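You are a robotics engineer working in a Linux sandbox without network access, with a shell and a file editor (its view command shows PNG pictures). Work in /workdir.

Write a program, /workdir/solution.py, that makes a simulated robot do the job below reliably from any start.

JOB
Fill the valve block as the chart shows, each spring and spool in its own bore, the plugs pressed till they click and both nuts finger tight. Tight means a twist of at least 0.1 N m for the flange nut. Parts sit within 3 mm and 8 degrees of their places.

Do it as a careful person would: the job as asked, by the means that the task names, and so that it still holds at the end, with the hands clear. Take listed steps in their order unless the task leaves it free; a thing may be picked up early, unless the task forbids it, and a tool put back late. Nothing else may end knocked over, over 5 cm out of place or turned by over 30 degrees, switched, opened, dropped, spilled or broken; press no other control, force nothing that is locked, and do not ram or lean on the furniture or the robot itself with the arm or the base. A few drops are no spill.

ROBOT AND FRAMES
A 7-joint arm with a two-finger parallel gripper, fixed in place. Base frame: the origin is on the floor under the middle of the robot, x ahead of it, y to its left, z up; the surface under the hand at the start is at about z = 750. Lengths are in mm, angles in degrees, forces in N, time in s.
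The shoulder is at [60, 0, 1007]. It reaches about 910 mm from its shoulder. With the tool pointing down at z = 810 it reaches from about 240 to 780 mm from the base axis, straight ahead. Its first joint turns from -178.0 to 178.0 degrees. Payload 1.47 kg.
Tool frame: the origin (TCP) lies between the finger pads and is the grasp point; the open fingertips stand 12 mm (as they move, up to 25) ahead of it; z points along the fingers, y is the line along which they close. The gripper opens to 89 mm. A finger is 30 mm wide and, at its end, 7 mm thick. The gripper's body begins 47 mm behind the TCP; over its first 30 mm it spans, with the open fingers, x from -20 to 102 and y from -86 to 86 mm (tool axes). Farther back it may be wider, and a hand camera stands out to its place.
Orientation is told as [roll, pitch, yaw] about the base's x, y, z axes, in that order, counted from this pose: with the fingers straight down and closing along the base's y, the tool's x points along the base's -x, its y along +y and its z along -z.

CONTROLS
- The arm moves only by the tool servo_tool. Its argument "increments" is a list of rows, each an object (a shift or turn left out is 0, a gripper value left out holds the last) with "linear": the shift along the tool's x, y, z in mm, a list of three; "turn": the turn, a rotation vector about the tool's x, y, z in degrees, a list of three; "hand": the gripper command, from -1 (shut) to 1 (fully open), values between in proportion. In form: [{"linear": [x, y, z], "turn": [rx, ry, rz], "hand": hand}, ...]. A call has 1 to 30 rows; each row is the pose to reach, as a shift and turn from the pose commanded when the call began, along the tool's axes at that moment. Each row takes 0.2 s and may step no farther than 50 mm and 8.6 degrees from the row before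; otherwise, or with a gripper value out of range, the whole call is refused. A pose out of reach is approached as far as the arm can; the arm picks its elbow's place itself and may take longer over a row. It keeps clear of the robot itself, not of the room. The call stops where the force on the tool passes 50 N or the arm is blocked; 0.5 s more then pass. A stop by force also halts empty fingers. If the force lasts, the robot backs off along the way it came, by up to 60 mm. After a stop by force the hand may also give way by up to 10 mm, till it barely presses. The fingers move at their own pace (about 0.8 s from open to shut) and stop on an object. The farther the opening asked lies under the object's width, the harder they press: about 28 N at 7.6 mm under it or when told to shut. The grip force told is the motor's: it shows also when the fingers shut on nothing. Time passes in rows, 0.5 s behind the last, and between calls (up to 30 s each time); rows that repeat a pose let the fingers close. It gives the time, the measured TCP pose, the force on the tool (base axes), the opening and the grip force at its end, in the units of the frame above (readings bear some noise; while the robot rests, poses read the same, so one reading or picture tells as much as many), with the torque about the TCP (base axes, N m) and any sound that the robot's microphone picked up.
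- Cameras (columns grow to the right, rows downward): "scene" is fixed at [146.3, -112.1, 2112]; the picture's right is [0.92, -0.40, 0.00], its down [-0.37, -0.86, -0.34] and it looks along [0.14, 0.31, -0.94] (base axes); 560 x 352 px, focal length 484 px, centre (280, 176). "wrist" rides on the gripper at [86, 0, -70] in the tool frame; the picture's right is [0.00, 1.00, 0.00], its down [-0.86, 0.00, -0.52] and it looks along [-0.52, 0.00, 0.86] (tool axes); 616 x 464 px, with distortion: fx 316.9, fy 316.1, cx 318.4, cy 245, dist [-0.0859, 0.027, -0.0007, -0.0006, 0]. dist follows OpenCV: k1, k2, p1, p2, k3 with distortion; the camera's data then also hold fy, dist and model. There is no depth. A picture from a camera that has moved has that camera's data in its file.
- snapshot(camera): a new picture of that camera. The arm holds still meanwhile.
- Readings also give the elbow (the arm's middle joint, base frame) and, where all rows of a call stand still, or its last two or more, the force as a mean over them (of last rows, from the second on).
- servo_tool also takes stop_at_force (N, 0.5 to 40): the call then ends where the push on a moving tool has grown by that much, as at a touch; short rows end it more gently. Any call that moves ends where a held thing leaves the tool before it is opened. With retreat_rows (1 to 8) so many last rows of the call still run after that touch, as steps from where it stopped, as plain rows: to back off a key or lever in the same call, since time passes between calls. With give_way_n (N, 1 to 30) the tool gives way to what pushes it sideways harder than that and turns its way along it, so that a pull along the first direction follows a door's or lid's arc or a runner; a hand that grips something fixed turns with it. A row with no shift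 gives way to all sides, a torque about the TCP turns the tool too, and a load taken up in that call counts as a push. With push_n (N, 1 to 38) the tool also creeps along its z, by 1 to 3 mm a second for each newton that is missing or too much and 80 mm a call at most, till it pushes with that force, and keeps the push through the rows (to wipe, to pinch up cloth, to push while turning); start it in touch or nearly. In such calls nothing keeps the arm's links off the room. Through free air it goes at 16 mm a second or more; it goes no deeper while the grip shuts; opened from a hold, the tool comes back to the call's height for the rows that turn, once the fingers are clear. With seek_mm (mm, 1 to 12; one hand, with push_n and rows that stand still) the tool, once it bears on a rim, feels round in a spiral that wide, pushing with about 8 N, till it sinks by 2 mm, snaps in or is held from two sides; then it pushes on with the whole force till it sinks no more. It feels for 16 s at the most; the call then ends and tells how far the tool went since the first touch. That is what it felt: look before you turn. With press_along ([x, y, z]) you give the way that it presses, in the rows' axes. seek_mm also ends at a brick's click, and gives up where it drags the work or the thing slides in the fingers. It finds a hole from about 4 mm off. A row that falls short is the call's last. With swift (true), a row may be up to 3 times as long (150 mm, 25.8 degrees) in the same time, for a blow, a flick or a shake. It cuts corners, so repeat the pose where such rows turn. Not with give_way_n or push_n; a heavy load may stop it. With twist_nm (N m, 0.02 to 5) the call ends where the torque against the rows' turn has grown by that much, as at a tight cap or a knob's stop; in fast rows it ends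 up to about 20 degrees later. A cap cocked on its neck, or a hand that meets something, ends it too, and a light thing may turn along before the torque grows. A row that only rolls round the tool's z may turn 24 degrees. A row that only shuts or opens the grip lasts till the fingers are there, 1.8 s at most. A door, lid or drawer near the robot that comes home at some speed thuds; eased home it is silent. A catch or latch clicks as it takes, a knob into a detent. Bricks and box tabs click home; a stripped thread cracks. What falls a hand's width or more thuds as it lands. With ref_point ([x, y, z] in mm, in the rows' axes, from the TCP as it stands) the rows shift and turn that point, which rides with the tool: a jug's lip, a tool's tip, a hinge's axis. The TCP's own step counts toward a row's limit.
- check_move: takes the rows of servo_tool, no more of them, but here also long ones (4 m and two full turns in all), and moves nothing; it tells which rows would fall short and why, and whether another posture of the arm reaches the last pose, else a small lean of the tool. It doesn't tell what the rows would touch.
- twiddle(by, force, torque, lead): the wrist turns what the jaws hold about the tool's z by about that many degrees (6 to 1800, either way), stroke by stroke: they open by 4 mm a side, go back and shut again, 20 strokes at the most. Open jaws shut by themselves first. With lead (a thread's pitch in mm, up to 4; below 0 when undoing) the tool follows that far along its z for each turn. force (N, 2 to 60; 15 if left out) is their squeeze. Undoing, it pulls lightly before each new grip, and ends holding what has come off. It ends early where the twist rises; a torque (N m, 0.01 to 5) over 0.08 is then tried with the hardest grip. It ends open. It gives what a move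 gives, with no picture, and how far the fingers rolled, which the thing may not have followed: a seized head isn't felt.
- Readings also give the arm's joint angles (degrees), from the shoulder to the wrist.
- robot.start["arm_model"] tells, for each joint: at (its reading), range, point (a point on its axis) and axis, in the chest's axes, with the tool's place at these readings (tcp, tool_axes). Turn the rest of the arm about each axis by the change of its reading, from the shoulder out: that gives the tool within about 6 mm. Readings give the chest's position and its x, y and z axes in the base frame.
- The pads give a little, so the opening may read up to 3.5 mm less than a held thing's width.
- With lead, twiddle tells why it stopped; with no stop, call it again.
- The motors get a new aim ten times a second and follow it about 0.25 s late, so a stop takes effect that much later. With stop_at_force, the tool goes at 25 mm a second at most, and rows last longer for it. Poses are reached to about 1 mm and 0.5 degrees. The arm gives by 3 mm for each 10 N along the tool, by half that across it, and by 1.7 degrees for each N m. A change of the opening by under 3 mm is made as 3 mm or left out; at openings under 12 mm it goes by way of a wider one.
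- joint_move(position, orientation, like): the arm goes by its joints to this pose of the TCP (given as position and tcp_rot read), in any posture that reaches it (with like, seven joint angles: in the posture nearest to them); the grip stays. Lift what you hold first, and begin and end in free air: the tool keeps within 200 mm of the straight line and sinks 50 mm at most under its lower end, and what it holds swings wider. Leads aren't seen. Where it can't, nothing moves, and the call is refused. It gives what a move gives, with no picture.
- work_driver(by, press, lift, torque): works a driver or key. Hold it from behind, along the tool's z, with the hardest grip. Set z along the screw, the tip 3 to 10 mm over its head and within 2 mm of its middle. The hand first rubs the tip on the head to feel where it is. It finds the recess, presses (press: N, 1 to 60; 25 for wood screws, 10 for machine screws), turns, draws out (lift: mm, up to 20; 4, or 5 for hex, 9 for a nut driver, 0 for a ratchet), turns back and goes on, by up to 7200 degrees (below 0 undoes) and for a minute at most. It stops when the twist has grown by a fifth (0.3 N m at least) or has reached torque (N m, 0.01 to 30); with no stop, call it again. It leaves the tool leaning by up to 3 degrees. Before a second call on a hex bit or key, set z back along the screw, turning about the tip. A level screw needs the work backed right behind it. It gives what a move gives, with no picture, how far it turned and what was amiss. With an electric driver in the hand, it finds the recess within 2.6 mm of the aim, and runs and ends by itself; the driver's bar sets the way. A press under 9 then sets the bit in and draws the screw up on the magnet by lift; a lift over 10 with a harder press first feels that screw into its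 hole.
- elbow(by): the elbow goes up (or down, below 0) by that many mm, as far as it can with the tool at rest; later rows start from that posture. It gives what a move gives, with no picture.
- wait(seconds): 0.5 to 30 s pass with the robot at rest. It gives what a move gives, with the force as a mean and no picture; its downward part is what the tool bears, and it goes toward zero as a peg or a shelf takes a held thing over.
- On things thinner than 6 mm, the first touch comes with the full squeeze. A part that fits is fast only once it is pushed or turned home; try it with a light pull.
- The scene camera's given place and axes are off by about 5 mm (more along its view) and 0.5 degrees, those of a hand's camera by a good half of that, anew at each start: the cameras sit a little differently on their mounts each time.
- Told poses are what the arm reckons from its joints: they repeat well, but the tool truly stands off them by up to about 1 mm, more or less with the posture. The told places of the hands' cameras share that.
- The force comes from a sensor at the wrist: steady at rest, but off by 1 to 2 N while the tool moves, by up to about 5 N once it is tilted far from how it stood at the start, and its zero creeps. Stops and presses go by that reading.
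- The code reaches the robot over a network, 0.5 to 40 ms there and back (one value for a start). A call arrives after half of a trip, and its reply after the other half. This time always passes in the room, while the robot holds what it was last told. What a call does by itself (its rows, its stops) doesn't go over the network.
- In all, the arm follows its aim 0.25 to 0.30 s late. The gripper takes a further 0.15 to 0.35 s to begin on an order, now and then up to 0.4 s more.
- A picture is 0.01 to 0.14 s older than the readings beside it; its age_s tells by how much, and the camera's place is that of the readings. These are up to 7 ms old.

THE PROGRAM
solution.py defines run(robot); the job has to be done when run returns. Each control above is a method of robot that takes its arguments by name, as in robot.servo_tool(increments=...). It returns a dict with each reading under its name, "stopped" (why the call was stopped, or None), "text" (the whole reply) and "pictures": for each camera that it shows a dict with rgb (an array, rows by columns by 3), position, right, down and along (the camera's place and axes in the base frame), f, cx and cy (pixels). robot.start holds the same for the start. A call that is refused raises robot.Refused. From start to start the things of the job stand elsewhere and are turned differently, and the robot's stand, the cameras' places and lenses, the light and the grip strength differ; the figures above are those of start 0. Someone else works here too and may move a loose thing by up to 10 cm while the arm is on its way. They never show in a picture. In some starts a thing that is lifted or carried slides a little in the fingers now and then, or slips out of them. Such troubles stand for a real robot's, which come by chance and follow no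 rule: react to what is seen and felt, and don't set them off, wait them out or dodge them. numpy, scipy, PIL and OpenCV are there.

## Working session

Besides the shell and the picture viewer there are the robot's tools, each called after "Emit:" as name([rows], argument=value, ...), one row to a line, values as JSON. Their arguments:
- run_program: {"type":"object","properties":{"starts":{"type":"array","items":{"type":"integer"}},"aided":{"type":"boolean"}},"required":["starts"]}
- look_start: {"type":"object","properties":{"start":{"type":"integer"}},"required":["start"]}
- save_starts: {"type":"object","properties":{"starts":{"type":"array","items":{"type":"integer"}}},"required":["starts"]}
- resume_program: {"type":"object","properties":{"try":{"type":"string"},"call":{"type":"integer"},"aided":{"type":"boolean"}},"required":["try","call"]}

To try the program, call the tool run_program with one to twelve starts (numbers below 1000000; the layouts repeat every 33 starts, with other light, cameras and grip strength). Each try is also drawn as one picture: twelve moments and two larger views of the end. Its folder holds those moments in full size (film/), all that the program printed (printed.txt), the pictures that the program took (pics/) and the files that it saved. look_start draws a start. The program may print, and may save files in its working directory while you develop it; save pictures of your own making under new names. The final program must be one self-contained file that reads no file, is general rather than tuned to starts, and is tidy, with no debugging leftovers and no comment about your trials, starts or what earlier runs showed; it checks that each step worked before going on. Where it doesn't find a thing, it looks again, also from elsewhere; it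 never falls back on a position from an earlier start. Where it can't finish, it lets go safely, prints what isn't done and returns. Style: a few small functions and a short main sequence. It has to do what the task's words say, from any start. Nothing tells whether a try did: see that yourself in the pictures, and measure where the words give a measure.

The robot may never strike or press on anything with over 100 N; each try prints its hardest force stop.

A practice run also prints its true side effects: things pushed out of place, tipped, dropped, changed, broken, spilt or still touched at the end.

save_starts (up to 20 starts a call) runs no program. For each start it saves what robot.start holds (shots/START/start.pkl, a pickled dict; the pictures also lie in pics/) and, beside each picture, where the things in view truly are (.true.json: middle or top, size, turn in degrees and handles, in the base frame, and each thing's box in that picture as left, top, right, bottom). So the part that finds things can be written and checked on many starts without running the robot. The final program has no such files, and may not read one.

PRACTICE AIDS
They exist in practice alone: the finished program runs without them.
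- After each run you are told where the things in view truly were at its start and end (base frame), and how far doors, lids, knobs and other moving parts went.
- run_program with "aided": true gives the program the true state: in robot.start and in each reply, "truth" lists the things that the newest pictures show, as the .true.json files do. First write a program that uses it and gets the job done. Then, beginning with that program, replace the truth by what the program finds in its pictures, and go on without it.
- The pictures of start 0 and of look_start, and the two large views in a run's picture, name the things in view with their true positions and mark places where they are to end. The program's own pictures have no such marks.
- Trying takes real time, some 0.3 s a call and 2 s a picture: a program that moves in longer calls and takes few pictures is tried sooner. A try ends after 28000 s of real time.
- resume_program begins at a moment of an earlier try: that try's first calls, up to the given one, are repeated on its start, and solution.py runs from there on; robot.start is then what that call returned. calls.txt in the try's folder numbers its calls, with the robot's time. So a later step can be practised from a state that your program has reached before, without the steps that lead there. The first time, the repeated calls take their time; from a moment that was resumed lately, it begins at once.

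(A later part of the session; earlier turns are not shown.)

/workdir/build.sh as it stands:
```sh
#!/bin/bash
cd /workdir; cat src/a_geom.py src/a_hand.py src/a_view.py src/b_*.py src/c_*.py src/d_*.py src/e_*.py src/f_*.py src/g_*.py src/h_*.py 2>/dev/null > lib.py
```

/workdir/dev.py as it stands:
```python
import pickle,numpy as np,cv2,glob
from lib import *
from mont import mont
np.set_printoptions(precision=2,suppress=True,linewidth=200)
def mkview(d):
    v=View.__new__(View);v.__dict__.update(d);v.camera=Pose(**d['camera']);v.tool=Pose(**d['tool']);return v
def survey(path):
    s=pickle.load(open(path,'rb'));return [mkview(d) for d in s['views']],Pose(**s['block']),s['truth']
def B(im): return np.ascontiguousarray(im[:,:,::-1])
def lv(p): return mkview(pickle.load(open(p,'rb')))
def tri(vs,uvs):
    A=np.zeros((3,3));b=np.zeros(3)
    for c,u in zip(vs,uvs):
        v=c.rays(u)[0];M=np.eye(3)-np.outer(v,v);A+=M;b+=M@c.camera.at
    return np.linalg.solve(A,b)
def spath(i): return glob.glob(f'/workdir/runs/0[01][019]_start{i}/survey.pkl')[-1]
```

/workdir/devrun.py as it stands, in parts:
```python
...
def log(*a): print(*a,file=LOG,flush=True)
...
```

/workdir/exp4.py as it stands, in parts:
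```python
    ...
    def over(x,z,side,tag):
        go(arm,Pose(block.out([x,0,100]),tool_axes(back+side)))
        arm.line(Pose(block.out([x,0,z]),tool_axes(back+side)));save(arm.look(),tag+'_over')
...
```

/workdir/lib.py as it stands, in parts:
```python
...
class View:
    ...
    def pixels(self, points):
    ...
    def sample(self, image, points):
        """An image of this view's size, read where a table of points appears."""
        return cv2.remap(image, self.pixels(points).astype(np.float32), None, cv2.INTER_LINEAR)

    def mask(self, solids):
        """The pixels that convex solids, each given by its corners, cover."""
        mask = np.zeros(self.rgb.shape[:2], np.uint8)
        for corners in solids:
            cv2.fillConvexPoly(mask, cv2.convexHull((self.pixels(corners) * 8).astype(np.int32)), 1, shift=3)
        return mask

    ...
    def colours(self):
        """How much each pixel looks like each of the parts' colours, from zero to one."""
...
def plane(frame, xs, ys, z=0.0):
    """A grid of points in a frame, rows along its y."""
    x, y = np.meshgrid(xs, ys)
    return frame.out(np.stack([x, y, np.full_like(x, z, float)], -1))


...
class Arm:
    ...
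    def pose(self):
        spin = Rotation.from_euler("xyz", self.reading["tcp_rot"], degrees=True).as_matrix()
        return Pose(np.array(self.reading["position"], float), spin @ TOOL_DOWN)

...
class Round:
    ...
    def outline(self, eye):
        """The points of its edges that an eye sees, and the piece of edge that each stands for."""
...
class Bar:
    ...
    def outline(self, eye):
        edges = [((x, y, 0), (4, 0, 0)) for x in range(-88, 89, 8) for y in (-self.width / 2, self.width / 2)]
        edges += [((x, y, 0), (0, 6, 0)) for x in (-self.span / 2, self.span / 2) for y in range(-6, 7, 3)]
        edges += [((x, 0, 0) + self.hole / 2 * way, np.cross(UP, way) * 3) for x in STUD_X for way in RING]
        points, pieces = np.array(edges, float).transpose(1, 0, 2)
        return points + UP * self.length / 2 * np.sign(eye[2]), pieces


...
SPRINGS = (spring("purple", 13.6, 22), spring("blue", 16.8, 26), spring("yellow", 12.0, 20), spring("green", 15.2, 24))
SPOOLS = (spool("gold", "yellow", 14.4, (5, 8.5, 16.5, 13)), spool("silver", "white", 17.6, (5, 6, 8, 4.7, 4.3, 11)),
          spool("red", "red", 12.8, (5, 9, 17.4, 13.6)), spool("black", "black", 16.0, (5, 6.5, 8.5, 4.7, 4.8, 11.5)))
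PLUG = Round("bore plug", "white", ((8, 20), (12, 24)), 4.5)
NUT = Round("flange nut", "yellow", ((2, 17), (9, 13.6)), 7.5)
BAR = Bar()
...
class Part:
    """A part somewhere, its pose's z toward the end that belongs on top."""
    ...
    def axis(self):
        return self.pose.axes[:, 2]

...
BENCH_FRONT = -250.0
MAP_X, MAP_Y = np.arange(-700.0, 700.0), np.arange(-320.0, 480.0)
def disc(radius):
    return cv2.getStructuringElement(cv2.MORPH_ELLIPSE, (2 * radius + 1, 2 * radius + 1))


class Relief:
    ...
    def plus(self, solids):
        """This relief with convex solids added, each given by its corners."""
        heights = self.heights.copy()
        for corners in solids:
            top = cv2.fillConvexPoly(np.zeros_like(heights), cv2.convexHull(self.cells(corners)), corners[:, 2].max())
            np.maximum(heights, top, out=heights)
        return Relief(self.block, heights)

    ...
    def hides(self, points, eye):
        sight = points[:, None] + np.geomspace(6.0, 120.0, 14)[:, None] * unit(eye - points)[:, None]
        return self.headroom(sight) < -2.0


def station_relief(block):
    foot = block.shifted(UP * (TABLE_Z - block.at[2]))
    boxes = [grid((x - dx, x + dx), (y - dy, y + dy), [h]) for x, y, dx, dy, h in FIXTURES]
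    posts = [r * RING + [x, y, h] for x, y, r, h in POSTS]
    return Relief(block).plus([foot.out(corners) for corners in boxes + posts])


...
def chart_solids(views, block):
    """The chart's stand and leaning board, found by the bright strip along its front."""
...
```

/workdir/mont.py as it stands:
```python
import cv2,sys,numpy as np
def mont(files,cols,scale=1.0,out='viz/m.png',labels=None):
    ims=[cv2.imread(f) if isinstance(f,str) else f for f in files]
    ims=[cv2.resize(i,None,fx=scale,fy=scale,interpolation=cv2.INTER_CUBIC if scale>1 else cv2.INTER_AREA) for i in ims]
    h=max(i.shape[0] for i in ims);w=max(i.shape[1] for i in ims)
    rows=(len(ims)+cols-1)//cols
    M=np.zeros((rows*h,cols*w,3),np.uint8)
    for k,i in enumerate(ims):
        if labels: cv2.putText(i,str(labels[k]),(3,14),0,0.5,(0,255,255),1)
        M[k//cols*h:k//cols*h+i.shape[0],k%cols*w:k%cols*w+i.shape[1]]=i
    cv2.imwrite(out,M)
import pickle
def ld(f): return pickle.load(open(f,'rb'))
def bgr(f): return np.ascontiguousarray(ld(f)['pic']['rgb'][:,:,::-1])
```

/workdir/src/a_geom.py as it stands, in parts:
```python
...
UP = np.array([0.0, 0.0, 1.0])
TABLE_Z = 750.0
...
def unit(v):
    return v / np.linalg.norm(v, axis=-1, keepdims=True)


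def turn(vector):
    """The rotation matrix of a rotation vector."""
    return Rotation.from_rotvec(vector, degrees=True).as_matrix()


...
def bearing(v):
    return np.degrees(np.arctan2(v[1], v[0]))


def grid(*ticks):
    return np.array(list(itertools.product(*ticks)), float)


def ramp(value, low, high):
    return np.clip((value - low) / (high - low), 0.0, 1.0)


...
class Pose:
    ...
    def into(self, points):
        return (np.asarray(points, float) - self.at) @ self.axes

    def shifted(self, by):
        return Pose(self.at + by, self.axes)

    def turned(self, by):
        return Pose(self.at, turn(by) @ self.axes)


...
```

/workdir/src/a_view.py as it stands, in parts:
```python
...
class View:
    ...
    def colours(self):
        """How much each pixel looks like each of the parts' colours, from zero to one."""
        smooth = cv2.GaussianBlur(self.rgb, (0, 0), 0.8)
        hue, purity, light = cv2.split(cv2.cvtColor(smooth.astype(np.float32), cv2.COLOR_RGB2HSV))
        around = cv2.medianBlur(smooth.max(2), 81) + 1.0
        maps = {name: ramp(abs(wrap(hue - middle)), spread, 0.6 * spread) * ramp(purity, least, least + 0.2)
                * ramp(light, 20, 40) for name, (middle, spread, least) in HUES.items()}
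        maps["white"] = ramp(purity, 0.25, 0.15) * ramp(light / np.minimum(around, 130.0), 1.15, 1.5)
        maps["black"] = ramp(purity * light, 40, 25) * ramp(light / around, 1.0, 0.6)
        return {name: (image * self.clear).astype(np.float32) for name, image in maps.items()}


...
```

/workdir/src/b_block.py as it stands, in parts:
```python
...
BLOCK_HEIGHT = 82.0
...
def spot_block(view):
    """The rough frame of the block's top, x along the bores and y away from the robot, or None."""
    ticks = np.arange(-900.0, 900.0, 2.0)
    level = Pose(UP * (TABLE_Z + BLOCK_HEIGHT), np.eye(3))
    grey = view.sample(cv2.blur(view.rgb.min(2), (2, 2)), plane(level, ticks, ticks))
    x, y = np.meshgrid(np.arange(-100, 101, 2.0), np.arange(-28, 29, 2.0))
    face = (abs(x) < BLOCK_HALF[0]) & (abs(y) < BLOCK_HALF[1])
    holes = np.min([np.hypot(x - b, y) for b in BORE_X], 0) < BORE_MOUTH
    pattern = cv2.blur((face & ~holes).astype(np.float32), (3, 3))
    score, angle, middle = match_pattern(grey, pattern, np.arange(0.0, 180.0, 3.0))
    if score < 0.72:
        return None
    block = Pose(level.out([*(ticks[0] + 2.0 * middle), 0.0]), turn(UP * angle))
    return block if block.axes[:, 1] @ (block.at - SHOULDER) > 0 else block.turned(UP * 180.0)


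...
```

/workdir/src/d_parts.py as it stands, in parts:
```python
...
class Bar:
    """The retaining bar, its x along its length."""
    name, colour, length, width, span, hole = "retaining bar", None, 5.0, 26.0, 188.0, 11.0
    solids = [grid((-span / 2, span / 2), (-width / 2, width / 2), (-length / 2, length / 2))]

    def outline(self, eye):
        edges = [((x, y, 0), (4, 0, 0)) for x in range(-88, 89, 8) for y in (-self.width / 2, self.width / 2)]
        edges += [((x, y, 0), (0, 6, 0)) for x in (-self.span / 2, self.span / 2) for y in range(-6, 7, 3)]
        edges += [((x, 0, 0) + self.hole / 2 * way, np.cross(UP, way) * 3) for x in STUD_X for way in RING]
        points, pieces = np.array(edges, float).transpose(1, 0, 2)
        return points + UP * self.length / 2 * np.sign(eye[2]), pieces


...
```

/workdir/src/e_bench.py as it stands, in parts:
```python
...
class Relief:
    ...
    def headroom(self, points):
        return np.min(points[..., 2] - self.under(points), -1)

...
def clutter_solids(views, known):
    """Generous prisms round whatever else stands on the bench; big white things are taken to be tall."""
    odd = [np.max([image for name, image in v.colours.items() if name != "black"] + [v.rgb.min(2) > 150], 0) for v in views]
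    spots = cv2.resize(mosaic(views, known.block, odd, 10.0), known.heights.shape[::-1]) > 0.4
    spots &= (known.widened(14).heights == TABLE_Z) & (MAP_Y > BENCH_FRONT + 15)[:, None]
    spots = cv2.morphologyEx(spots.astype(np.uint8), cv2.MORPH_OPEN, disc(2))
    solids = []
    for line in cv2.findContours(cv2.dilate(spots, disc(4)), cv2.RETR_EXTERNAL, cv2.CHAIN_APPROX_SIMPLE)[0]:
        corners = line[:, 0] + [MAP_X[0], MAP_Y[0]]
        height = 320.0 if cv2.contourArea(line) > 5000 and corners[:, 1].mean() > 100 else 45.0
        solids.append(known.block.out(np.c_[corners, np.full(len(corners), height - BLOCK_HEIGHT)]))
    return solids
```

View /workdir/viz/m.png

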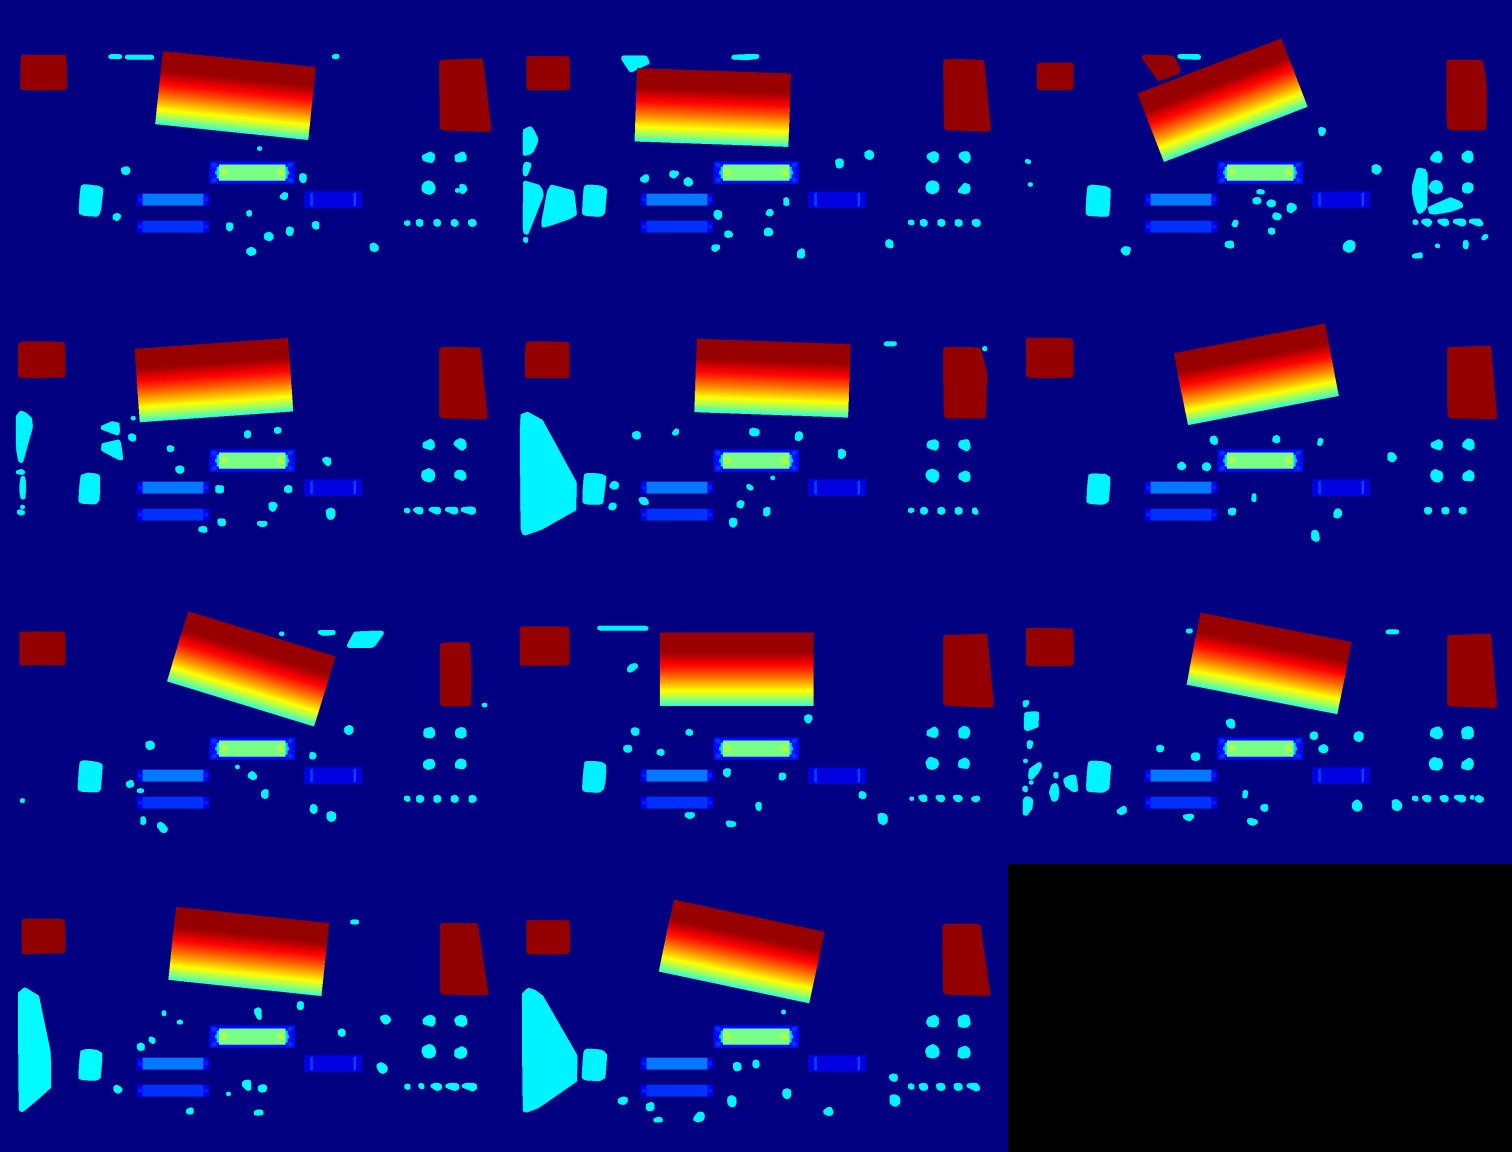

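```bash
cd /workdir && cat > src/f_find.py <<'EOF'


# ---------------------------------------------------------------- finding parts

def edge_scores(part, views, relief, shifts):
    """How well the part's outline lies on the pictures' edges, for each of some shifts of the part."""
    total, weight = np.zeros(len(shifts)), 40.0
    for view in views:
        points, pieces = part.kind.outline(part.pose.into(view.camera.at))
        points, pieces = part.pose.out(points), pieces @ part.pose.axes.T
        seen = view.sample(view.clear, points[None])[0] * ~relief.hides(points, view.camera.at) > 0.5
        if seen.any():
            dx, dy = (view.pixels(points + pieces / 2) - view.pixels(points - pieces / 2))[seen].T
            length = np.hypot(dx, dy) + 1e-6
            wanted = np.c_[dy * dy - dx * dx, -2 * dx * dy] / length[:, None]
            total += np.einsum("nkc,kc->n", view.sample(view.edges, points[seen] + shifts[:, None]), wanted)
            weight += length.sum()
    return total / weight


def colour_score(part, views, relief):
    """How much more of the part's colour there is within its silhouette than just round it."""
    gains = [0.0]
    for view in views:
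        if not relief.hides(part.pose.at[None], view.camera.at)[0]:
            inside = view.mask(part.solids)
            halo = cv2.dilate(inside, disc(5)) - cv2.dilate(inside, disc(2))
            image = view.colours[part.kind.colour]
            if np.sum(inside * view.clear) > 0.6 * inside.sum() > 0:
                gains.append(image[inside > 0].mean() - image[halo > 0].mean())
    return np.sum(gains) / (len(gains) - 0.7)


def best_shift(part, views, relief, shifts):
    scores = edge_scores(part, views, relief, shifts)
    return Part(part.kind, part.pose.shifted(shifts[scores.argmax()]), scores.max())


def best(parts):
    return max(parts, key=lambda part: part.score)


def refine(part, views, relief, steps=(1.2, 0.6, 0.3)):
    """Moves the part, and turns it unless it is round and upright, till its outline fits best."""
    for step in steps:
        near = grid(*[(-step, 0.0, step)] * 3)
        part = best_shift(part, views, relief, grid(*[step * np.arange(-2, 3)] * 3))
        if part.kind is BAR or abs(part.axis[2]) < 0.99:
            angle = step * (0.5 if part.kind is BAR else 3.0)
            for way in [UP] if part.kind is BAR else [UP, unit(np.cross(UP, part.axis))]:
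                part = best(best_shift(Part(part.kind, part.pose.turned(way * angle * n)), views, relief, near)
                            for n in range(-2, 3))
    return part


def resting(kind, at, axes, relief):
    """A part set down at a place on whatever is there."""
    part = Part(kind, Pose(at, axes))
    under = relief.under(at + np.outer(np.linspace(-0.3, 0.3, 7) * kind.length, part.axis)).max()
    return Part(kind, part.pose.shifted(UP * (under - part.points[:, 2].min())))


def postures(kind, toppled):
    if not toppled:
        return [np.eye(3)]
    both_ends = kind not in SPRINGS
    lying = [turn(UP * angle) @ turn([0.0, 90.0, 0.0]) for angle in np.arange(0.0, 360 if both_ends else 180, 15.0)]
    return lying + [turn([180.0, 0.0, 0.0])] * both_ends


def nearest_views(views, at, count=4):
    seeing = [view for view in views if view.sample(view.clear, at[None, None])[0, 0] > 0.5]
    return sorted(seeing, key=lambda view: np.linalg.norm(view.camera.at - at))[:count]


def fit_part(kind, at, views, relief, toppled, reach=9.0):
    """The best fit of a kind of part near a place, either upright or in any other posture."""
    views = nearest_views(views, at)
    shifts = grid(*[np.linspace(-reach, reach, 13)] * 2, [0.0])
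    fits = [best_shift(resting(kind, at, axes, relief), views, relief, shifts) for axes in postures(kind, toppled)]
    part = best(refine(fit, views, relief, (1.2, 0.6)) for fit in sorted(fits, key=lambda p: -p.score)[:3])
    return Part(kind, part.pose, part.score + 0.4 * colour_score(part, views, relief))


def colour_spots(kind, views, relief, height, count):
    """The places at a height over the bench where the views agree most on a small spot of the kind's colour."""
    points = plane(relief.block, MAP_X[::2], MAP_Y[::2], height - BLOCK_HEIGHT)
    body = relief.block.out(grid((-94, 94), (-24, 24), (-BLOCK_HEIGHT, 6)))
    total, weight = 0.0, 0.3
    for view in views:
        clear = view.clear * (1 - view.mask([body]))
        total, weight = total + view.sample(view.colours[kind.colour] * clear, points), weight + view.sample(clear, points)
    spots = cv2.GaussianBlur(total / weight, (0, 0), 2.0) - cv2.GaussianBlur(total / weight, (0, 0), 8.0)
    spots *= (relief.heights[::2, ::2] < TABLE_Z + 40) & (MAP_Y[::2] > BENCH_FRONT)[:, None] & (abs(MAP_X[::2]) < 560)
    peaks = (spots == cv2.dilate(spots, disc(5))) & (spots > 0.04)
    return points[peaks][np.argsort(-spots[peaks])[:count]]
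EOF
./build.sh
cat > t6.py <<'EOF'
from dev import *
import time,sys
from multiprocessing import Pool
cv2.setNumThreads(1)
def job(i):
    vs,b,T=survey(spath(i));t0=time.time();vs=vs[4:]+vs[:1]
    R=station_relief(b);R=R.plus(chart_solids(vs,b))
    out=[]
    for kind in SPRINGS+SPOOLS+(PLUG,NUT):
        tr=[t for t in T if t['name']==kind.name]
        for top in (False,True):
            if top and all(t['tilt']<20 for t in tr) and i%4: continue
            sp=colour_spots(kind,vs,R,kind.width/2 if top else kind.length-2,25 if kind.colour=='black' else 12)
            for k,p in enumerate(sp):
                f=fit_part(kind,p,vs,R,top)
                d=[f.pose.at-t['centre'] for t in tr];j=np.argmin(np.linalg.norm(d,axis=1))
                near=min(T,key=lambda t:np.linalg.norm(f.pose.at-t['centre']))
                out.append(dict(i=i,kind=kind.name,top=top,rank=k,score=f.score,col=colour_score(f,nearest_views(vs,p),R),d=d[j],j=j,tt=tr[j]['tilt'],at=b.into(f.pose.at),axis=f.axis,near=near['name'] if np.linalg.norm(f.pose.at-near['centre'])<25 else None))
    return out,time.time()-t0
if __name__=='__main__':
    r=Pool(2).map(job,range(33),1)
    print([round(x[1]) for x in r])
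    pickle.dump([o for x in r for o in x[0]],open('viz/t6.pkl','wb'))
EOF
cat > t6r.py <<'EOF'
from dev import *
O=pickle.load(open('viz/t6.pkl','rb'))
for kind in SPRINGS+SPOOLS+(PLUG,NUT):
    o=[x for x in O if x['kind']==kind.name]
    good={}
    for x in o:
        x['ok']=np.linalg.norm(x['d'])<4 and (x['tt']>20)==x['top']
        if x['ok'] and x['score']>good.get((x['i'],x['j']),{'score':-1})['score']: good[x['i'],x['j']]=x
    n={'bore plug':4,'flange nut':2}.get(kind.name,1)
    miss=[(i,j) for i in range(33) for j in range(n) if (i,j) not in good]
    g=list(good.values());d=np.array([x['d'] for x in g])
    print(kind.name,'miss',miss,'maxrank',max(x['rank'] for x in g),'err',d.mean(0),d.std(0))
    print('   true low',[(x['i'],round(x['score'],2),round(x['col'],2),int(x['top'])) for x in sorted(g,key=lambda x:x['score'])[:6]],'med',np.median([x['score'] for x in g]).round(2))
    for top in (0,1):
        print('   false',top,[(x['i'],round(x['score'],2),round(x['col'],2),(x['near'] or str(x['at'][:2].round()))[:13]) for x in sorted([x for x in o if not x['ok'] and x['top']==top],key=lambda x:-x['score'])[:5]])
EOF
export OMP_NUM_THREADS=1 OPENBLAS_NUM_THREADS=1; time python t6.py && python t6r.py | sed 's/np.float64//g; s/np.float32//g; s/np.int64//g'
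```

```text
[42, 5, 5, 17, 42, 6, 9, 5, 43, 6, 6, 6, 40, 5, 17, 5, 37, 5, 6, 5, 37, 18, 6, 17, 41, 6, 5, 9, 38, 5, 5, 6, 39]
purple spring miss [] maxrank 0 err [ 0.1   0.17 -0.48] [0.58 0.83 1.25]
   true low [(28, (0.54), (0.49), 0), (4, (0.6), (0.67), 0), (30, (0.64), (0.67), 0), (25, (0.66), (0.71), 1), (5, (0.67), (0.67), 0), (21, (0.67), (0.62), 0)] med 0.73
   false 0 [(18, (0.34), (0.6), 'purple spring'), (22, (0.29), (0.55), 'purple spring'), (12, (0.25), (0.46), 'purple spring'), (25, (0.23), (0.39), 'purple spring'), (11, (0.11), (0.0), '[-213.  303.]')]
   false 1 [(24, (0.46), (0.51), 'purple spring'), (8, (0.44), (0.51), 'purple spring'), (20, (0.44), (0.46), 'purple spring'), (16, (0.42), (0.55), 'purple spring'), (32, (0.42), (0.52), 'purple spring')]
blue spring miss [] maxrank 0 err [ 0.11  0.23 -0.01] [0.56 0.65 0.97]
   true low [(28, (0.55), (0.35), 0), (14, (0.58), (0.35), 0), (6, (0.58), (0.68), 1), (0, (0.62), (0.48), 0), (5, (0.67), (0.5), 0), (31, (0.67), (0.54), 0)] med 0.76
   false 0 [(8, (0.35), (0.0), '[-84.  15.]'), (6, (0.3), (0.0), '[85. -3.]'), (22, (0.27), (0.29), '[-519. -131.]'), (21, (0.25), (0.0), '[ 85. -13.]'), (17, (0.25), (0.26), '[-521. -131.]')]
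   false 1 [(16, (0.57), (0.25), '[105.  -2.]'), (8, (0.55), (0.0), '[78. 14.]'), (32, (0.54), (0.0), '[79. 15.]'), (32, (0.53), (0.0), '[-74.  15.]'), (32, (0.51), (0.0), '[39. 15.]')]
yellow spring miss [] maxrank 1 err [ 0.21  0.11 -0.55] [0.58 0.75 0.95]
   true low [(2, (0.63), (0.7), 0), (28, (0.68), (0.73), 0), (30, (0.7), (0.8), 0), (27, (0.72), (0.61), 0), (31, (0.72), (0.87), 0), (9, (0.74), (0.68), 0)] med 0.84
   false 0 [(27, (0.55), (0.66), 'flange nut'), (6, (0.51), (0.66), 'flange nut'), (13, (0.51), (0.58), 'flange nut'), (1, (0.51), (0.65), 'flange nut'), (26, (0.5), (0.63), 'flange nut')]
   false 1 [(4, (0.53), (0.68), 'yellow spring'), (12, (0.52), (0.64), 'yellow spring'), (16, (0.52), (0.51), 'yellow spring'), (0, (0.51), (0.62), 'yellow spring'), (24, (0.49), (0.67), 'yellow spring')]
green spring miss [] maxrank 0 err [ 0.04  0.27 -0.47] [0.75 0.67 1.1 ]
   true low [(15, (0.39), (0.3), 0), (27, (0.62), (0.54), 0), (31, (0.62), (0.8), 1), (29, (0.63), (0.7), 0), (4, (0.64), (0.69), 0), (20, (0.64), (0.59), 0)] med 0.72
   false 0 [(31, (0.35), (0.55), 'green spring'), (20, (0.31), (0.2), '[-466. -109.]'), (12, (0.29), (0.2), '[-463. -109.]'), (17, (0.29), (0.22), '[-467. -109.]'), (2, (0.29), (0.21), '[-464. -108.]')]
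   false 1 [(8, (0.59), (0.24), '[-470. -103.]'), (16, (0.59), (0.26), '[-473. -104.]'), (20, (0.58), (0.24), '[-472. -103.]'), (32, (0.57), (0.2), '[-473. -103.]'), (12, (0.55), (0.25), '[-471. -104.]')]
gold spool miss [] maxrank 8 err [ 0.17  0.13 -0.75] [0.63 0.66 0.83]
   true low [(31, (0.52), (0.53), 0), (26, (0.61), (0.31), 0), (16, (0.63), (0.36), 0), (27, (0.65), (0.84), 1), (10, (0.65), (0.52), 0), (11, (0.69), (0.58), 0)] med 0.76
   false 0 [(30, (0.47), (0.53), 'yellow spring'), (11, (0.46), (0.57), 'yellow spring'), (22, (0.45), (0.57), 'yellow spring'), (26, (0.44), (0.54), 'yellow spring'), (3, (0.43), (0.55), 'yellow spring')]
   false 1 [(24, (0.69), (0.87), 'gold spool'), (32, (0.68), (0.73), 'gold spool'), (4, (0.68), (0.82), 'gold spool'), (12, (0.66), (0.77), 'gold spool'), (28, (0.66), (0.8), 'gold spool')]
silver spool miss [] maxrank 3 err [ 0.26 -0.03 -0.7 ] [0.62 0.67 0.98]
   true low [(16, (0.49), (0.69), 1), (31, (0.59), (0.66), 0), (22, (0.65), (0.57), 0), (25, (0.68), (0.65), 0), (30, (0.69), (0.71), 0), (6, (0.7), (0.65), 0)] med 0.74
   false 0 [(32, (0.55), (0.64), 'bore plug'), (6, (0.49), (0.53), 'bore plug'), (27, (0.48), (0.66), 'bore plug'), (21, (0.47), (0.59), 'bore plug'), (13, (0.46), (0.59), 'bore plug')]
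   false 1 [(24, (0.67), (0.8), 'silver spool'), (12, (0.66), (0.72), 'silver spool'), (28, (0.66), (0.78), 'silver spool'), (8, (0.62), (0.66), 'silver spool'), (0, (0.61), (0.67), 'silver spool')]
red spool miss [] maxrank 0 err [ 0.11  0.25 -0.92] [0.64 0.75 0.96]
   true low [(18, (0.54), (0.29), 0), (5, (0.58), (0.55), 0), (11, (0.59), (0.45), 0), (2, (0.59), (0.64), 0), (28, (0.6), (0.55), 0), (31, (0.6), (0.68), 0)] med 0.74
   false 0 [(5, (0.21), (0.13), 'red spool'), (30, (0.21), (0.0), '[-87. -17.]'), (17, (0.15), (-0.01), '[-183. -141.]'), (5, (0.15), (0.13), '[-160. -210.]'), (9, (0.14), (0.01), '[-193. -140.]')]
   false 1 [(16, (0.69), (0.82), 'red spool'), (4, (0.68), (0.86), 'red spool'), (20, (0.67), (0.75), 'red spool'), (32, (0.67), (0.79), 'red spool'), (0, (0.66), (0.83), 'red spool')]
black spool miss [(0, 0), (1, 0), (2, 0), (3, 0), (4, 0), (6, 0), (7, 0), (9, 0), (10, 0), (11, 0), (12, 0), (13, 0), (14, 0), (15, 0), (16, 0), (17, 0), (18, 0), (19, 0), (20, 0), (21, 0), (24, 0), (27, 0), (28, 0), (29, 0), (30, 0), (31, 0), (32, 0)] maxrank 21 err [ 0.28  0.87 -0.98] [0.72 0.95 1.7 ]
   true low [(23, (0.22), (0.12), 1), (26, (0.24), (-0.04), 0), (5, (0.31), (0.15), 0), (22, (0.38), (0.28), 0), (8, (0.4), (0.11), 0), (25, (0.44), (0.28), 0)] med 0.34
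   false 0 [(20, (0.38), (0.42), 'yellow spring'), (21, (0.34), (0.39), '[-449. -126.]'), (24, (0.34), (0.42), 'blue spring'), (24, (0.34), (0.42), 'blue spring'), (15, (0.32), (0.38), '[-452. -126.]')]
   false 1 [(0, (0.41), (0.31), 'black spool'), (32, (0.35), (0.15), 'black spool'), (8, (0.32), (0.14), 'black spool'), (12, (0.3), (0.44), '[561.  39.]'), (3, (0.29), (0.42), '[560.  47.]')]
bore plug miss [] maxrank 9 err [ 0.19  0.15 -1.76] [0.5  0.73 0.87]
   true low [(28, (0.62), (0.53), 0), (26, (0.7), (0.62), 0), (4, (0.75), (0.62), 0), (31, (0.75), (0.78), 0), (31, (0.76), (0.77), 0), (6, (0.76), (0.64), 0)] med 0.85
   false 0 [(24, (0.45), (0.58), 'silver spool'), (30, (0.41), (0.53), 'silver spool'), (5, (0.41), (0.54), 'silver spool'), (18, (0.4), (0.48), 'silver spool'), (9, (0.4), (0.42), 'silver spool')]
   false 1 [(32, (0.75), (0.71), 'bore plug'), (0, (0.73), (0.74), 'bore plug'), (8, (0.72), (0.75), 'bore plug'), (0, (0.71), (0.75), 'bore plug'), (32, (0.71), (0.67), 'bore plug')]
flange nut miss [] maxrank 4 err [ 0.22  0.28 -1.43] [0.57 0.71 1.06]
   true low [(31, (0.57), (0.56), 0), (10, (0.58), (0.4), 0), (28, (0.59), (0.46), 0), (31, (0.62), (0.67), 0), (27, (0.63), (0.44), 0), (22, (0.64), (0.5), 0)] med 0.74
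   false 0 [(23, (0.8), (0.88), 'yellow spring'), (24, (0.79), (0.9), 'yellow spring'), (5, (0.78), (0.89), 'yellow spring'), (11, (0.77), (0.86), 'yellow spring'), (7, (0.77), (0.88), 'yellow spring')]
   false 1 [(24, (0.73), (0.83), 'flange nut'), (20, (0.73), (0.81), 'yellow spring'), (24, (0.72), (0.89), 'yellow spring'), (4, (0.71), (0.85), 'flange nut'), (4, (0.71), (0.77), 'gold spool')]
real	4m44.393s
user	8m49.763s
sys	0m1.632s
```

```bash
cd /workdir && cat > t7.py <<'EOF'
from dev import *
ims=[]
for i in (0,3,12,21,23,26,14,9):
    vs,b,T=survey(spath(i))
    t=[x for x in T if x['name']=='black spool'][0];c=np.array(t['centre'])
    for v in nearest_views(vs[4:],c,3):
        u=tuple(map(float,v.pixels(c)))
        ims.append(B(cv2.getRectSubPix((255*(v.rgb/255)**.6).astype(np.uint8),(80,80),u)))
        m=np.dstack([v.colours['black'],np.linalg.norm(v.edges,axis=2),0*v.clear]).clip(0,1)
        ims.append(cv2.getRectSubPix((m*255).astype(np.uint8),(80,80),u))
mont(ims,12,1.6)
EOF
python t7.py
```

```text
(no output)
```

View /workdir/viz/m.png

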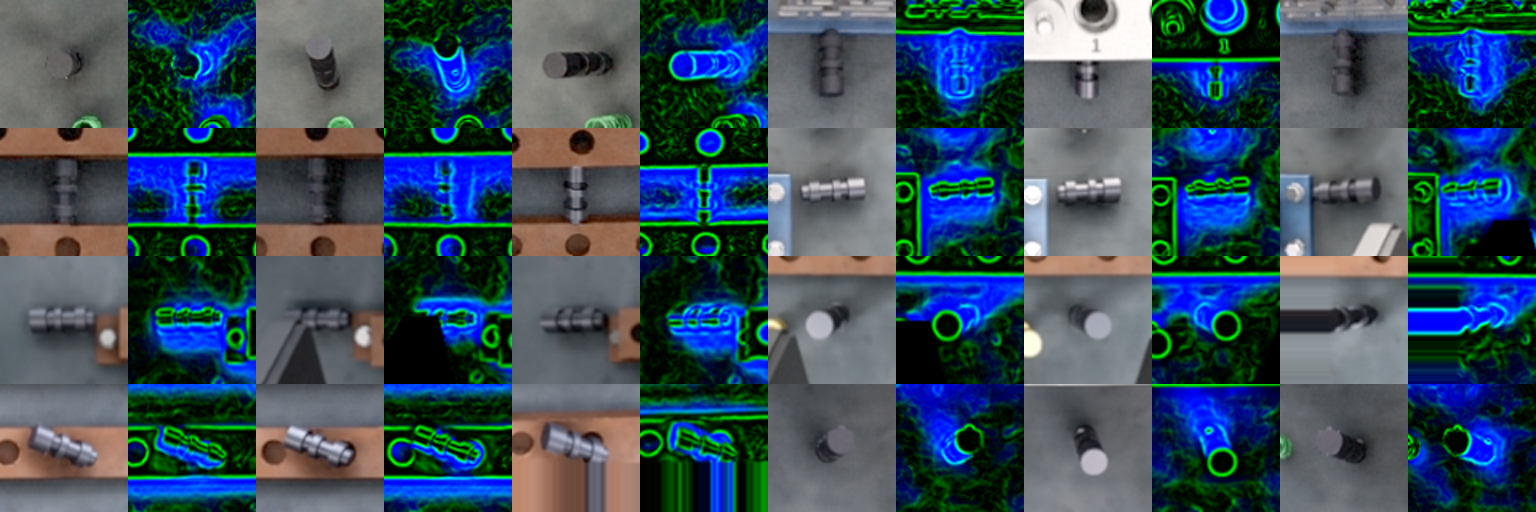

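```bash
cd /workdir && cat > t7.py <<'EOF'
from dev import *
ims=[];st=[]
for i in range(33):
    vs,b,T=survey(spath(i))
    t=[x for x in T if x['name']=='black spool'][0];c=np.array(t['centre'])
    for k,v in enumerate(nearest_views(vs[4:],c,2)):
        u=tuple(map(float,v.pixels(c)))
        s=np.log(cv2.GaussianBlur(v.rgb.astype(np.float32),(0,0),1.5)+8)
        m=0.5*s[...,0]+0.5*s[...,2]-s[...,1];m=m-np.median(m[:300])
        ims.append(cv2.getRectSubPix((100+m*1500).clip(0,255).astype(np.uint8),(80,80),u)[...,None].repeat(3,2))
        if i==12 and k==0: big=(100+m*1500).clip(0,255).astype(np.uint8)
mont(ims,14,1.3);a=cv2.imread('viz/m.png');o=np.zeros((464,a.shape[1],3),np.uint8);o[:,:616]=big[...,None];cv2.imwrite('viz/m.png',np.vstack([a,o]))
EOF
python t7.py
```

```text
(no output)
```

View /workdir/viz/m.png

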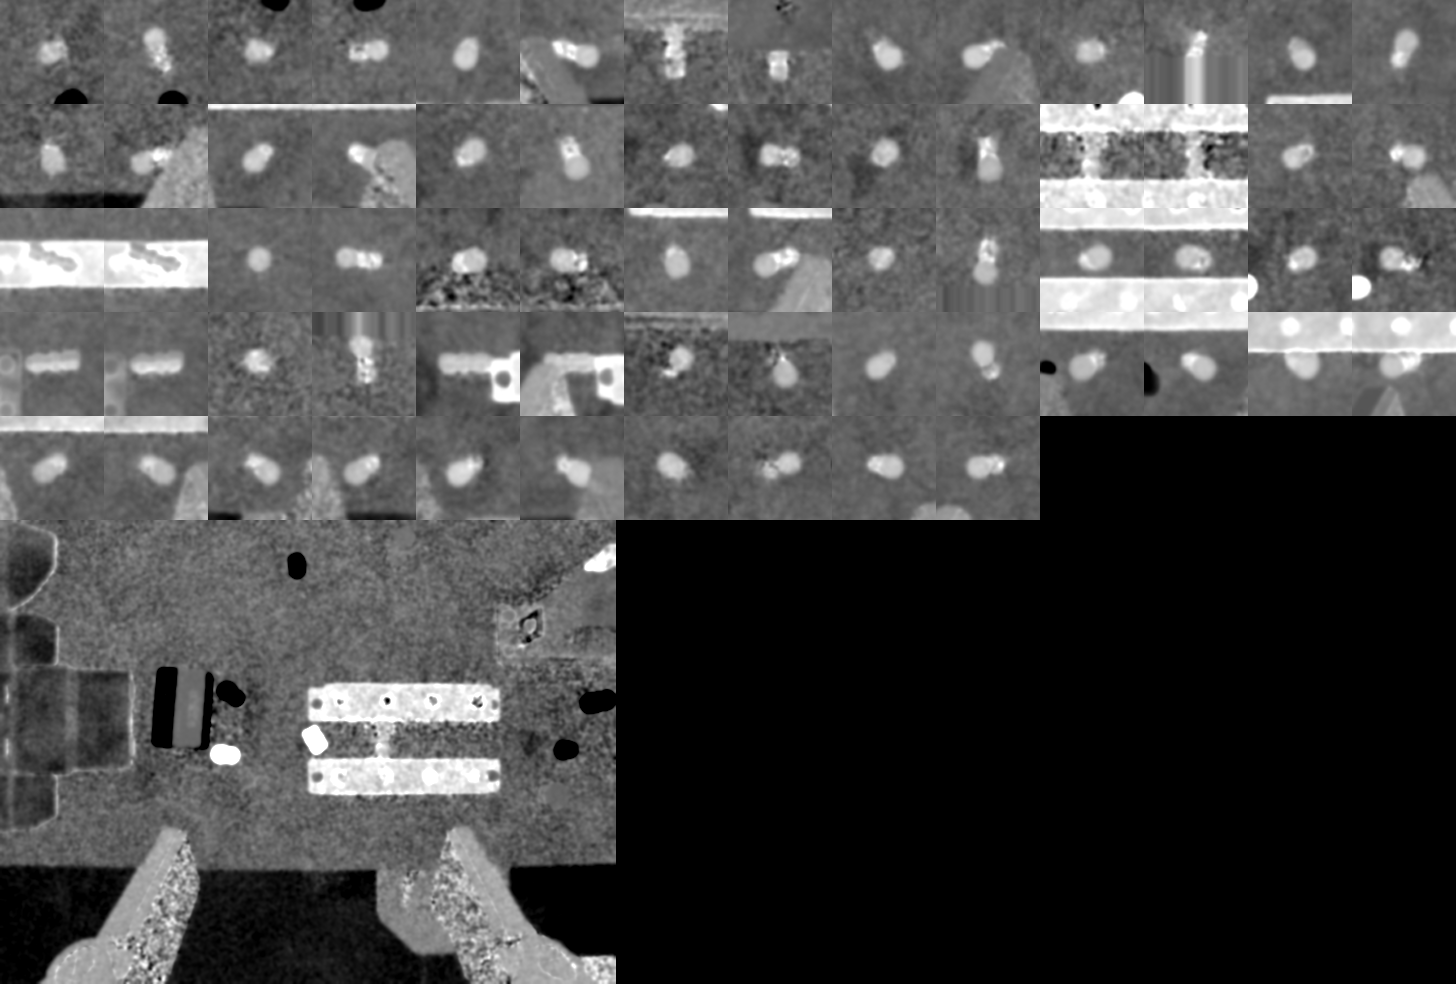

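```bash
cd /workdir && python - <<'EOF'
s=open('src/a_view.py').read()
s=s.replace('''        maps["black"] = ramp(purity * light, 40, 25) * ramp(light / around, 1.0, 0.6)
''','''        maps["vivid"] = ramp(purity, 0.38, 0.48) * ramp(light, 30, 50)
        # Blackened steel is no darker than the bench, but a little more violet.
        violet = np.log(cv2.GaussianBlur(smooth.astype(np.float32), (0, 0), 1.2) + 8.0) @ [0.5, -1.0, 0.5]
        bench = np.median(violet[(self.clear > 0) & (purity < 0.4) & (light <= np.median(light) + 20)])
        maps["black"] = ramp(violet - bench, 0.025, 0.055) * ramp(purity, 0.42, 0.3) * (1 - maps["white"])
''')
open('src/a_view.py','w').write(s)
s=open('src/d_parts.py').read()
s=s.replace('"retaining bar", None,','"retaining bar", "black",')
open('src/d_parts.py','w').write(s)
s=open('src/e_bench.py').read()
s=s.replace('''    odd = [np.max([image for name, image in v.colours.items() if name != "black"] + [v.rgb.min(2) > 150], 0) for v in views]
''','''    odd = [np.max([v.colours["vivid"], v.colours["white"], v.rgb.min(2) > 150], 0) for v in views]
''')
open('src/e_bench.py','w').write(s)
s=open('src/f_find.py').read()
i=s.index("def fit_part");j=s.index("def colour_spots")
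s=s[:i]+'''def rated(part, views, relief):
    """The part with a score from its edges, its colour and how well something bears it."""
    points = part.points
    afloat = min(abs(points[:, 2].min() - relief.under(points)).min(), abs(relief.headroom(points)), 8.0)
    edges = edge_scores(part, views, relief, np.zeros((1, 3)))[0]
    return Part(part.kind, part.pose, edges + 0.4 * colour_score(part, views, relief) - 0.005 * afloat ** 2)


def fit_part(kind, at, views, relief, toppled, reach=9.0):
    """The best fit of a kind of part near a place, either upright or in any other posture."""
    views = nearest_views(views, at)
    shifts = grid(*[np.linspace(-reach, reach, 13)] * 2, [0.0])
    fits = [best_shift(resting(kind, at, axes, relief), views, relief, shifts) for axes in postures(kind, toppled)]
    fits.sort(key=lambda fit: -fit.score)
    return best(rated(refine(fit, views, relief, (1.2, 0.6)), views, relief) for fit in fits[:3])


'''+s[j:]
s+='''

def overlap(a, b):
    """Whether two round parts would stand in each other, seen from above."""
    lines = [p.pose.at + np.outer(np.linspace(-0.3, 0.3, 5) * p.kind.length, p.axis) for p in (a, b)]
    return np.linalg.norm((lines[0][:, None] - lines[1])[..., :2], axis=2).min() < 0.4 * (a.kind.width + b.kind.width)


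def find_parts(wanted, views, relief, known=()):
    """As many of the wanted round parts as the views show beside the known ones, the surest first."""
    fits = []
    for toppled in (False, True):
        found, missing = [], list(wanted)
        for part in sorted(fits, key=lambda fit: -fit.score):
            if part.kind in missing and not any(overlap(part, other) for other in [*known, *found]):
                found.append(part)
                missing.remove(part.kind)
        ...
'''
s=s[:s.index("def find_parts")]+'''def assign(fits, wanted, known, least):
    """The wanted kinds handed to the best fits that leave each other room, and the kinds left over."""
    found, missing = [], list(wanted)
    for part in sorted(fits, key=lambda fit: -fit.score):
        if part.score > least and part.kind in missing and not any(overlap(part, other) for other in known + found):
            found.append(part)
            missing.remove(part.kind)
    return found, missing


def find_parts(wanted, views, relief, known):
    """Those of the wanted round parts that the views show beside the known parts."""
    fits, missing, sure = [], wanted, []
    for toppled in (False, True):
        for kind in dict.fromkeys(missing):
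            for at in colour_spots(kind, views, relief, kind.width / 2 if toppled else kind.length - 2, 10):
                if all(np.linalg.norm((at - part.pose.at)[:2]) > 12.0 for part in known + sure):
                    fits.append(fit_part(kind, at, views, relief, toppled))
        sure, missing = assign(fits, wanted, known, SURE)
    return assign(fits, wanted, known, LIKELY)[0]
'''
s=s.replace('''def edge_scores''','''LIKELY, SURE = 0.33, 0.55


def edge_scores''',1)
open('src/f_find.py','w').write(s)
EOF
./build.sh
cat > t8.py <<'EOF'
from dev import *
import time,sys
from multiprocessing import Pool
cv2.setNumThreads(1)
W=[*SPRINGS,*SPOOLS,*[PLUG]*4,NUT,NUT]
def job(i):
    vs,b,T=survey(spath(i));t0=time.time();vs=vs[4:]+vs[:1]
    R=station_relief(b);R=R.plus(chart_solids(vs,b))
    F=find_parts(W,vs,R,[])
    o=[]
    for f in F:
        t=min([t for t in T if t['name']==f.kind.name],key=lambda t:np.linalg.norm(f.pose.at-t['centre']))
        d=f.pose.at-t['centre'];tilt=np.degrees(np.arccos(f.axis[2].clip(-1,1)))
        if np.linalg.norm(d)>3.5 or abs(tilt-t['tilt'])>5 or f.score<0.55 or tilt>5: o.append(f"{f.kind.name} s{f.score:.2f} d{d.round(1)} tilt{tilt:.0f}/{t['tilt']} yaw{bearing(b.axes.T@f.axis):.0f}")
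    pickle.dump((b,F),open(f'viz/found{i}.pkl','wb'))
    return f"{i} n{len(F)} {time.time()-t0:.0f}s "+'; '.join(o)
if __name__=='__main__':
    for r in Pool(2).map(job,[int(a) for a in sys.argv[1:]] or range(33),1): print(r)
EOF
export OMP_NUM_THREADS=1 OPENBLAS_NUM_THREADS=1; time python t8.py
```

```text
0 n14 6s green spring s0.72 d[ 1.1 -1.7 -3. ] tilt0/0 yaw0
1 n14 11s black spool s0.53 d[ 0.8 -1.  -1.3] tilt0/0 yaw0
2 n14 11s red spool s0.54 d[ 0.5 -0.2 -2.5] tilt0/0 yaw0; black spool s0.50 d[ 0.2 -0.3 -1.3] tilt0/0 yaw0
3 n13 10s 
4 n14 9s black spool s0.50 d[ 0.9  0.2 -0.7] tilt0/0 yaw0
5 n14 11s purple spring s0.60 d[-1.5  0.6 -3.6] tilt0/0 yaw0; red spool s0.54 d[-0.6  0.9 -2.5] tilt0/0 yaw0; black spool s0.44 d[0.3 0.6 1.7] tilt180/0 yaw-45
6 n14 13s blue spring s0.58 d[-0.2  0.7  0.4] tilt90/90 yaw90; black spool s0.55 d[ 0.3  1.3 -1.3] tilt0/0 yaw0
7 n14 10s black spool s0.38 d[-1.5  0.1 -1.3] tilt0/0 yaw0
8 n14 5s 
9 n14 11s black spool s0.46 d[ 0.8  0.3 -0.7] tilt0/0 yaw0
10 n14 11s bore plug s0.81 d[-0.2 -1.1 -3.6] tilt0/0 yaw0; bore plug s0.77 d[ 0.6 -0.7 -3.6] tilt0/0 yaw0; bore plug s0.75 d[-0.3 -0.5 -3.6] tilt0/0 yaw0; bore plug s0.75 d[ 0.8 -0.6 -3.6] tilt0/0 yaw0; flange nut s0.52 d[-0.5 -1.  -3.1] tilt0/0 yaw0; black spool s0.48 d[ 1.  -1.  -2.5] tilt0/0 yaw0
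11 n14 10s black spool s0.49 d[ 0.4  0.5 -1.9] tilt0/0 yaw0
12 n13 11s purple spring s0.69 d[ 0.3  0.  -1.4] tilt88/90 yaw120
13 n14 6s 
14 n14 14s blue spring s0.55 d[0.7 0.4 2.4] tilt0/0 yaw0; black spool s0.35 d[-1.   0.5  0.6] tilt90/90 yaw158
15 n14 7s green spring s0.54 d[-59.3 485.   -5.6] tilt88/0 yaw86
16 n14 14s silver spool s0.47 d[-1.1  0.8 -2. ] tilt90/90 yaw-178; black spool s0.43 d[-0.1  0.3 -1.3] tilt0/0 yaw0
17 n14 11s black spool s0.49 d[-0.4 -0.1 -1.9] tilt0/0 yaw0
18 n14 11s purple spring s0.67 d[-0.5  0.7 -2. ] tilt88/90 yaw-152; red spool s0.53 d[0.3 2.2 1.7] tilt0/0 yaw0; black spool s0.50 d[ 0.2  1.1 -1.9] tilt0/0 yaw0
19 n14 10s black spool s0.47 d[ 1.2 -0.2 -0.1] tilt0/0 yaw0
20 n14 11s black spool s0.48 d[-0.1  0.4 -1.9] tilt0/0 yaw0
21 n13 11s 
22 n14 11s purple spring s0.69 d[ 0.4  0.8 -1.4] tilt90/90 yaw148; flange nut s0.59 d[1.3 0.4 3.5] tilt0/0 yaw0; black spool s0.48 d[ 1.3  1.2 -1.9] tilt0/0 yaw0
23 n13 12s bore plug s0.73 d[ 0.1  0.8 -3.6] tilt0/0 yaw0
24 n14 10s black spool s0.41 d[-0.4 -0.3 -1.3] tilt0/0 yaw0
25 n14 12s purple spring s0.65 d[-0.6  0.7 -1.4] tilt90/90 yaw120; black spool s0.54 d[-0.4  0.6 -1.9] tilt0/0 yaw0
26 n14 10s black spool s0.45 d[-0.5  0.8  0.5] tilt0/0 yaw0
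27 n14 8s gold spool s0.65 d[ 1.8 -0.8  0.8] tilt90/90 yaw103
28 n14 14s bore plug s0.76 d[ 0.4 -1.2 -3.6] tilt0/0 yaw0; bore plug s0.75 d[-0.6 -0.7 -3.6] tilt0/0 yaw0; yellow spring s0.61 d[ 0.5 -1.5 -3.6] tilt0/0 yaw0; bore plug s0.55 d[ 0.  -1.  -3.6] tilt0/0 yaw0; purple spring s0.54 d[ 0.6 -0.2 -1.2] tilt0/0 yaw0; blue spring s0.53 d[ 0.6 -0.3 -1.8] tilt0/0 yaw0; flange nut s0.53 d[ 0.  -0.3 -3.1] tilt0/0 yaw0; black spool s0.43 d[ 0.2  2.3 -1.3] tilt180/0 yaw0
29 n14 10s black spool s0.43 d[ 0.4 -0.6  2.9] tilt180/0 yaw-0
30 n14 10s black spool s0.39 d[-0.1  0.7 -2.5] tilt0/0 yaw0
31 n14 13s purple spring s0.64 d[ 0.8 -0.6  3.6] tilt0/0 yaw0; green spring s0.60 d[-0.7  0.7 -1. ] tilt83/90 yaw-173; gold spool s0.52 d[ 0.2 -0.1 -0.1] tilt0/0 yaw0; black spool s0.40 d[-0.3 -0.1 -0.1] tilt0/0 yaw0
32 n14 9s black spool s0.53 d[ 0.9  1.4 -2.5] tilt0/0 yaw0
real	2m53.608s
user	5m36.714s
sys	0m1.683s
```

```bash
cd /workdir && cat >> dev.py <<'EOF'
def draw(v,parts,at=None,size=80,k=3,gamma=0.7,R=None):
    u=v.pixels(parts[0].pose.at if at is None else at).round()
    im=cv2.resize(B(cv2.getRectSubPix((255*(v.rgb/255)**gamma).astype(np.uint8),(size+1,size+1),tuple(map(float,u)))),None,fx=k,fy=k,interpolation=cv2.INTER_CUBIC)
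    for p in parts:
        pts,_=p.kind.outline(p.pose.into(v.camera.at))
        for q in (v.pixels(p.pose.out(pts))-u+size/2+0.5)*k-0.5: cv2.circle(im,tuple(map(int,q.round())),0,(0,255,0),1)
    return im
EOF
cat > t9.py <<'EOF'
from dev import *
ims=[]
for i,kind in ((3,SPOOLS[3]),(12,SPOOLS[3]),(21,SPOOLS[3]),(23,SPOOLS[3]),(15,SPRINGS[3])):
    vs,b,T=survey(spath(i));vs=vs[4:]+vs[:1]
    R=station_relief(b);R=R.plus(chart_solids(vs,b))
    t=[x for x in T if x['name']==kind.name][0];c=np.array(t['centre'])
    sp=colour_spots(kind,vs,R,8,10);print(i,np.linalg.norm((sp-c)[:,:2],axis=1).round())
    f=fit_part(kind,c,vs,R,t['tilt']>20);nv=nearest_views(vs,c)
    print(f.score,colour_score(f,nv,R),f.pose.at-c,f.axis)
    ims+=[draw(v,[f],size=60) for v in nv]+[cv2.resize(cv2.getRectSubPix((v.colours[kind.colour]*255).astype(np.uint8),(61,61),tuple(map(float,v.pixels(c)))),None,fx=3,fy=3)[...,None].repeat(3,2) for v in nv]
    ims+=[ims[-1]*0]*(8-2*len(nv))
mont(ims,8,1)
EOF
python t9.py
```

```text
3 [ 11. 195. 424. 354. 289. 363. 231. 257. 605. 403.]
0.27971077580895254 0.46317470628161767 [-1.8  3.3  0.6] [-0.75 -0.66  0.  ]
12 [  5. 795. 394. 550. 479. 545. 749. 390. 415. 701.]
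0.29075288791985465 0.5135705027469369 [0.9 1.8 0. ] [ 0.99 -0.14 -0.  ]
21 [ 14.  11. 190.  88. 130. 159. 103. 409. 325. 434.]
0.1446771044931696 0.14482209848803143 [-10.2   0.6   0.6] [0.42 0.91 0.  ]
23 [ 14.  10. 486. 648. 652. 484. 891. 520. 576. 800.]
0.3444481866873064 0.5527128036632094 [-0.6  1.2 -1.8] [-0.03  1.    0.  ]
15 [436.   0. 443. 485. 489. 478.]
0.4200240607581452 0.3057865667438438 [0.  0.6 1.2] [0. 0. 1.]
```

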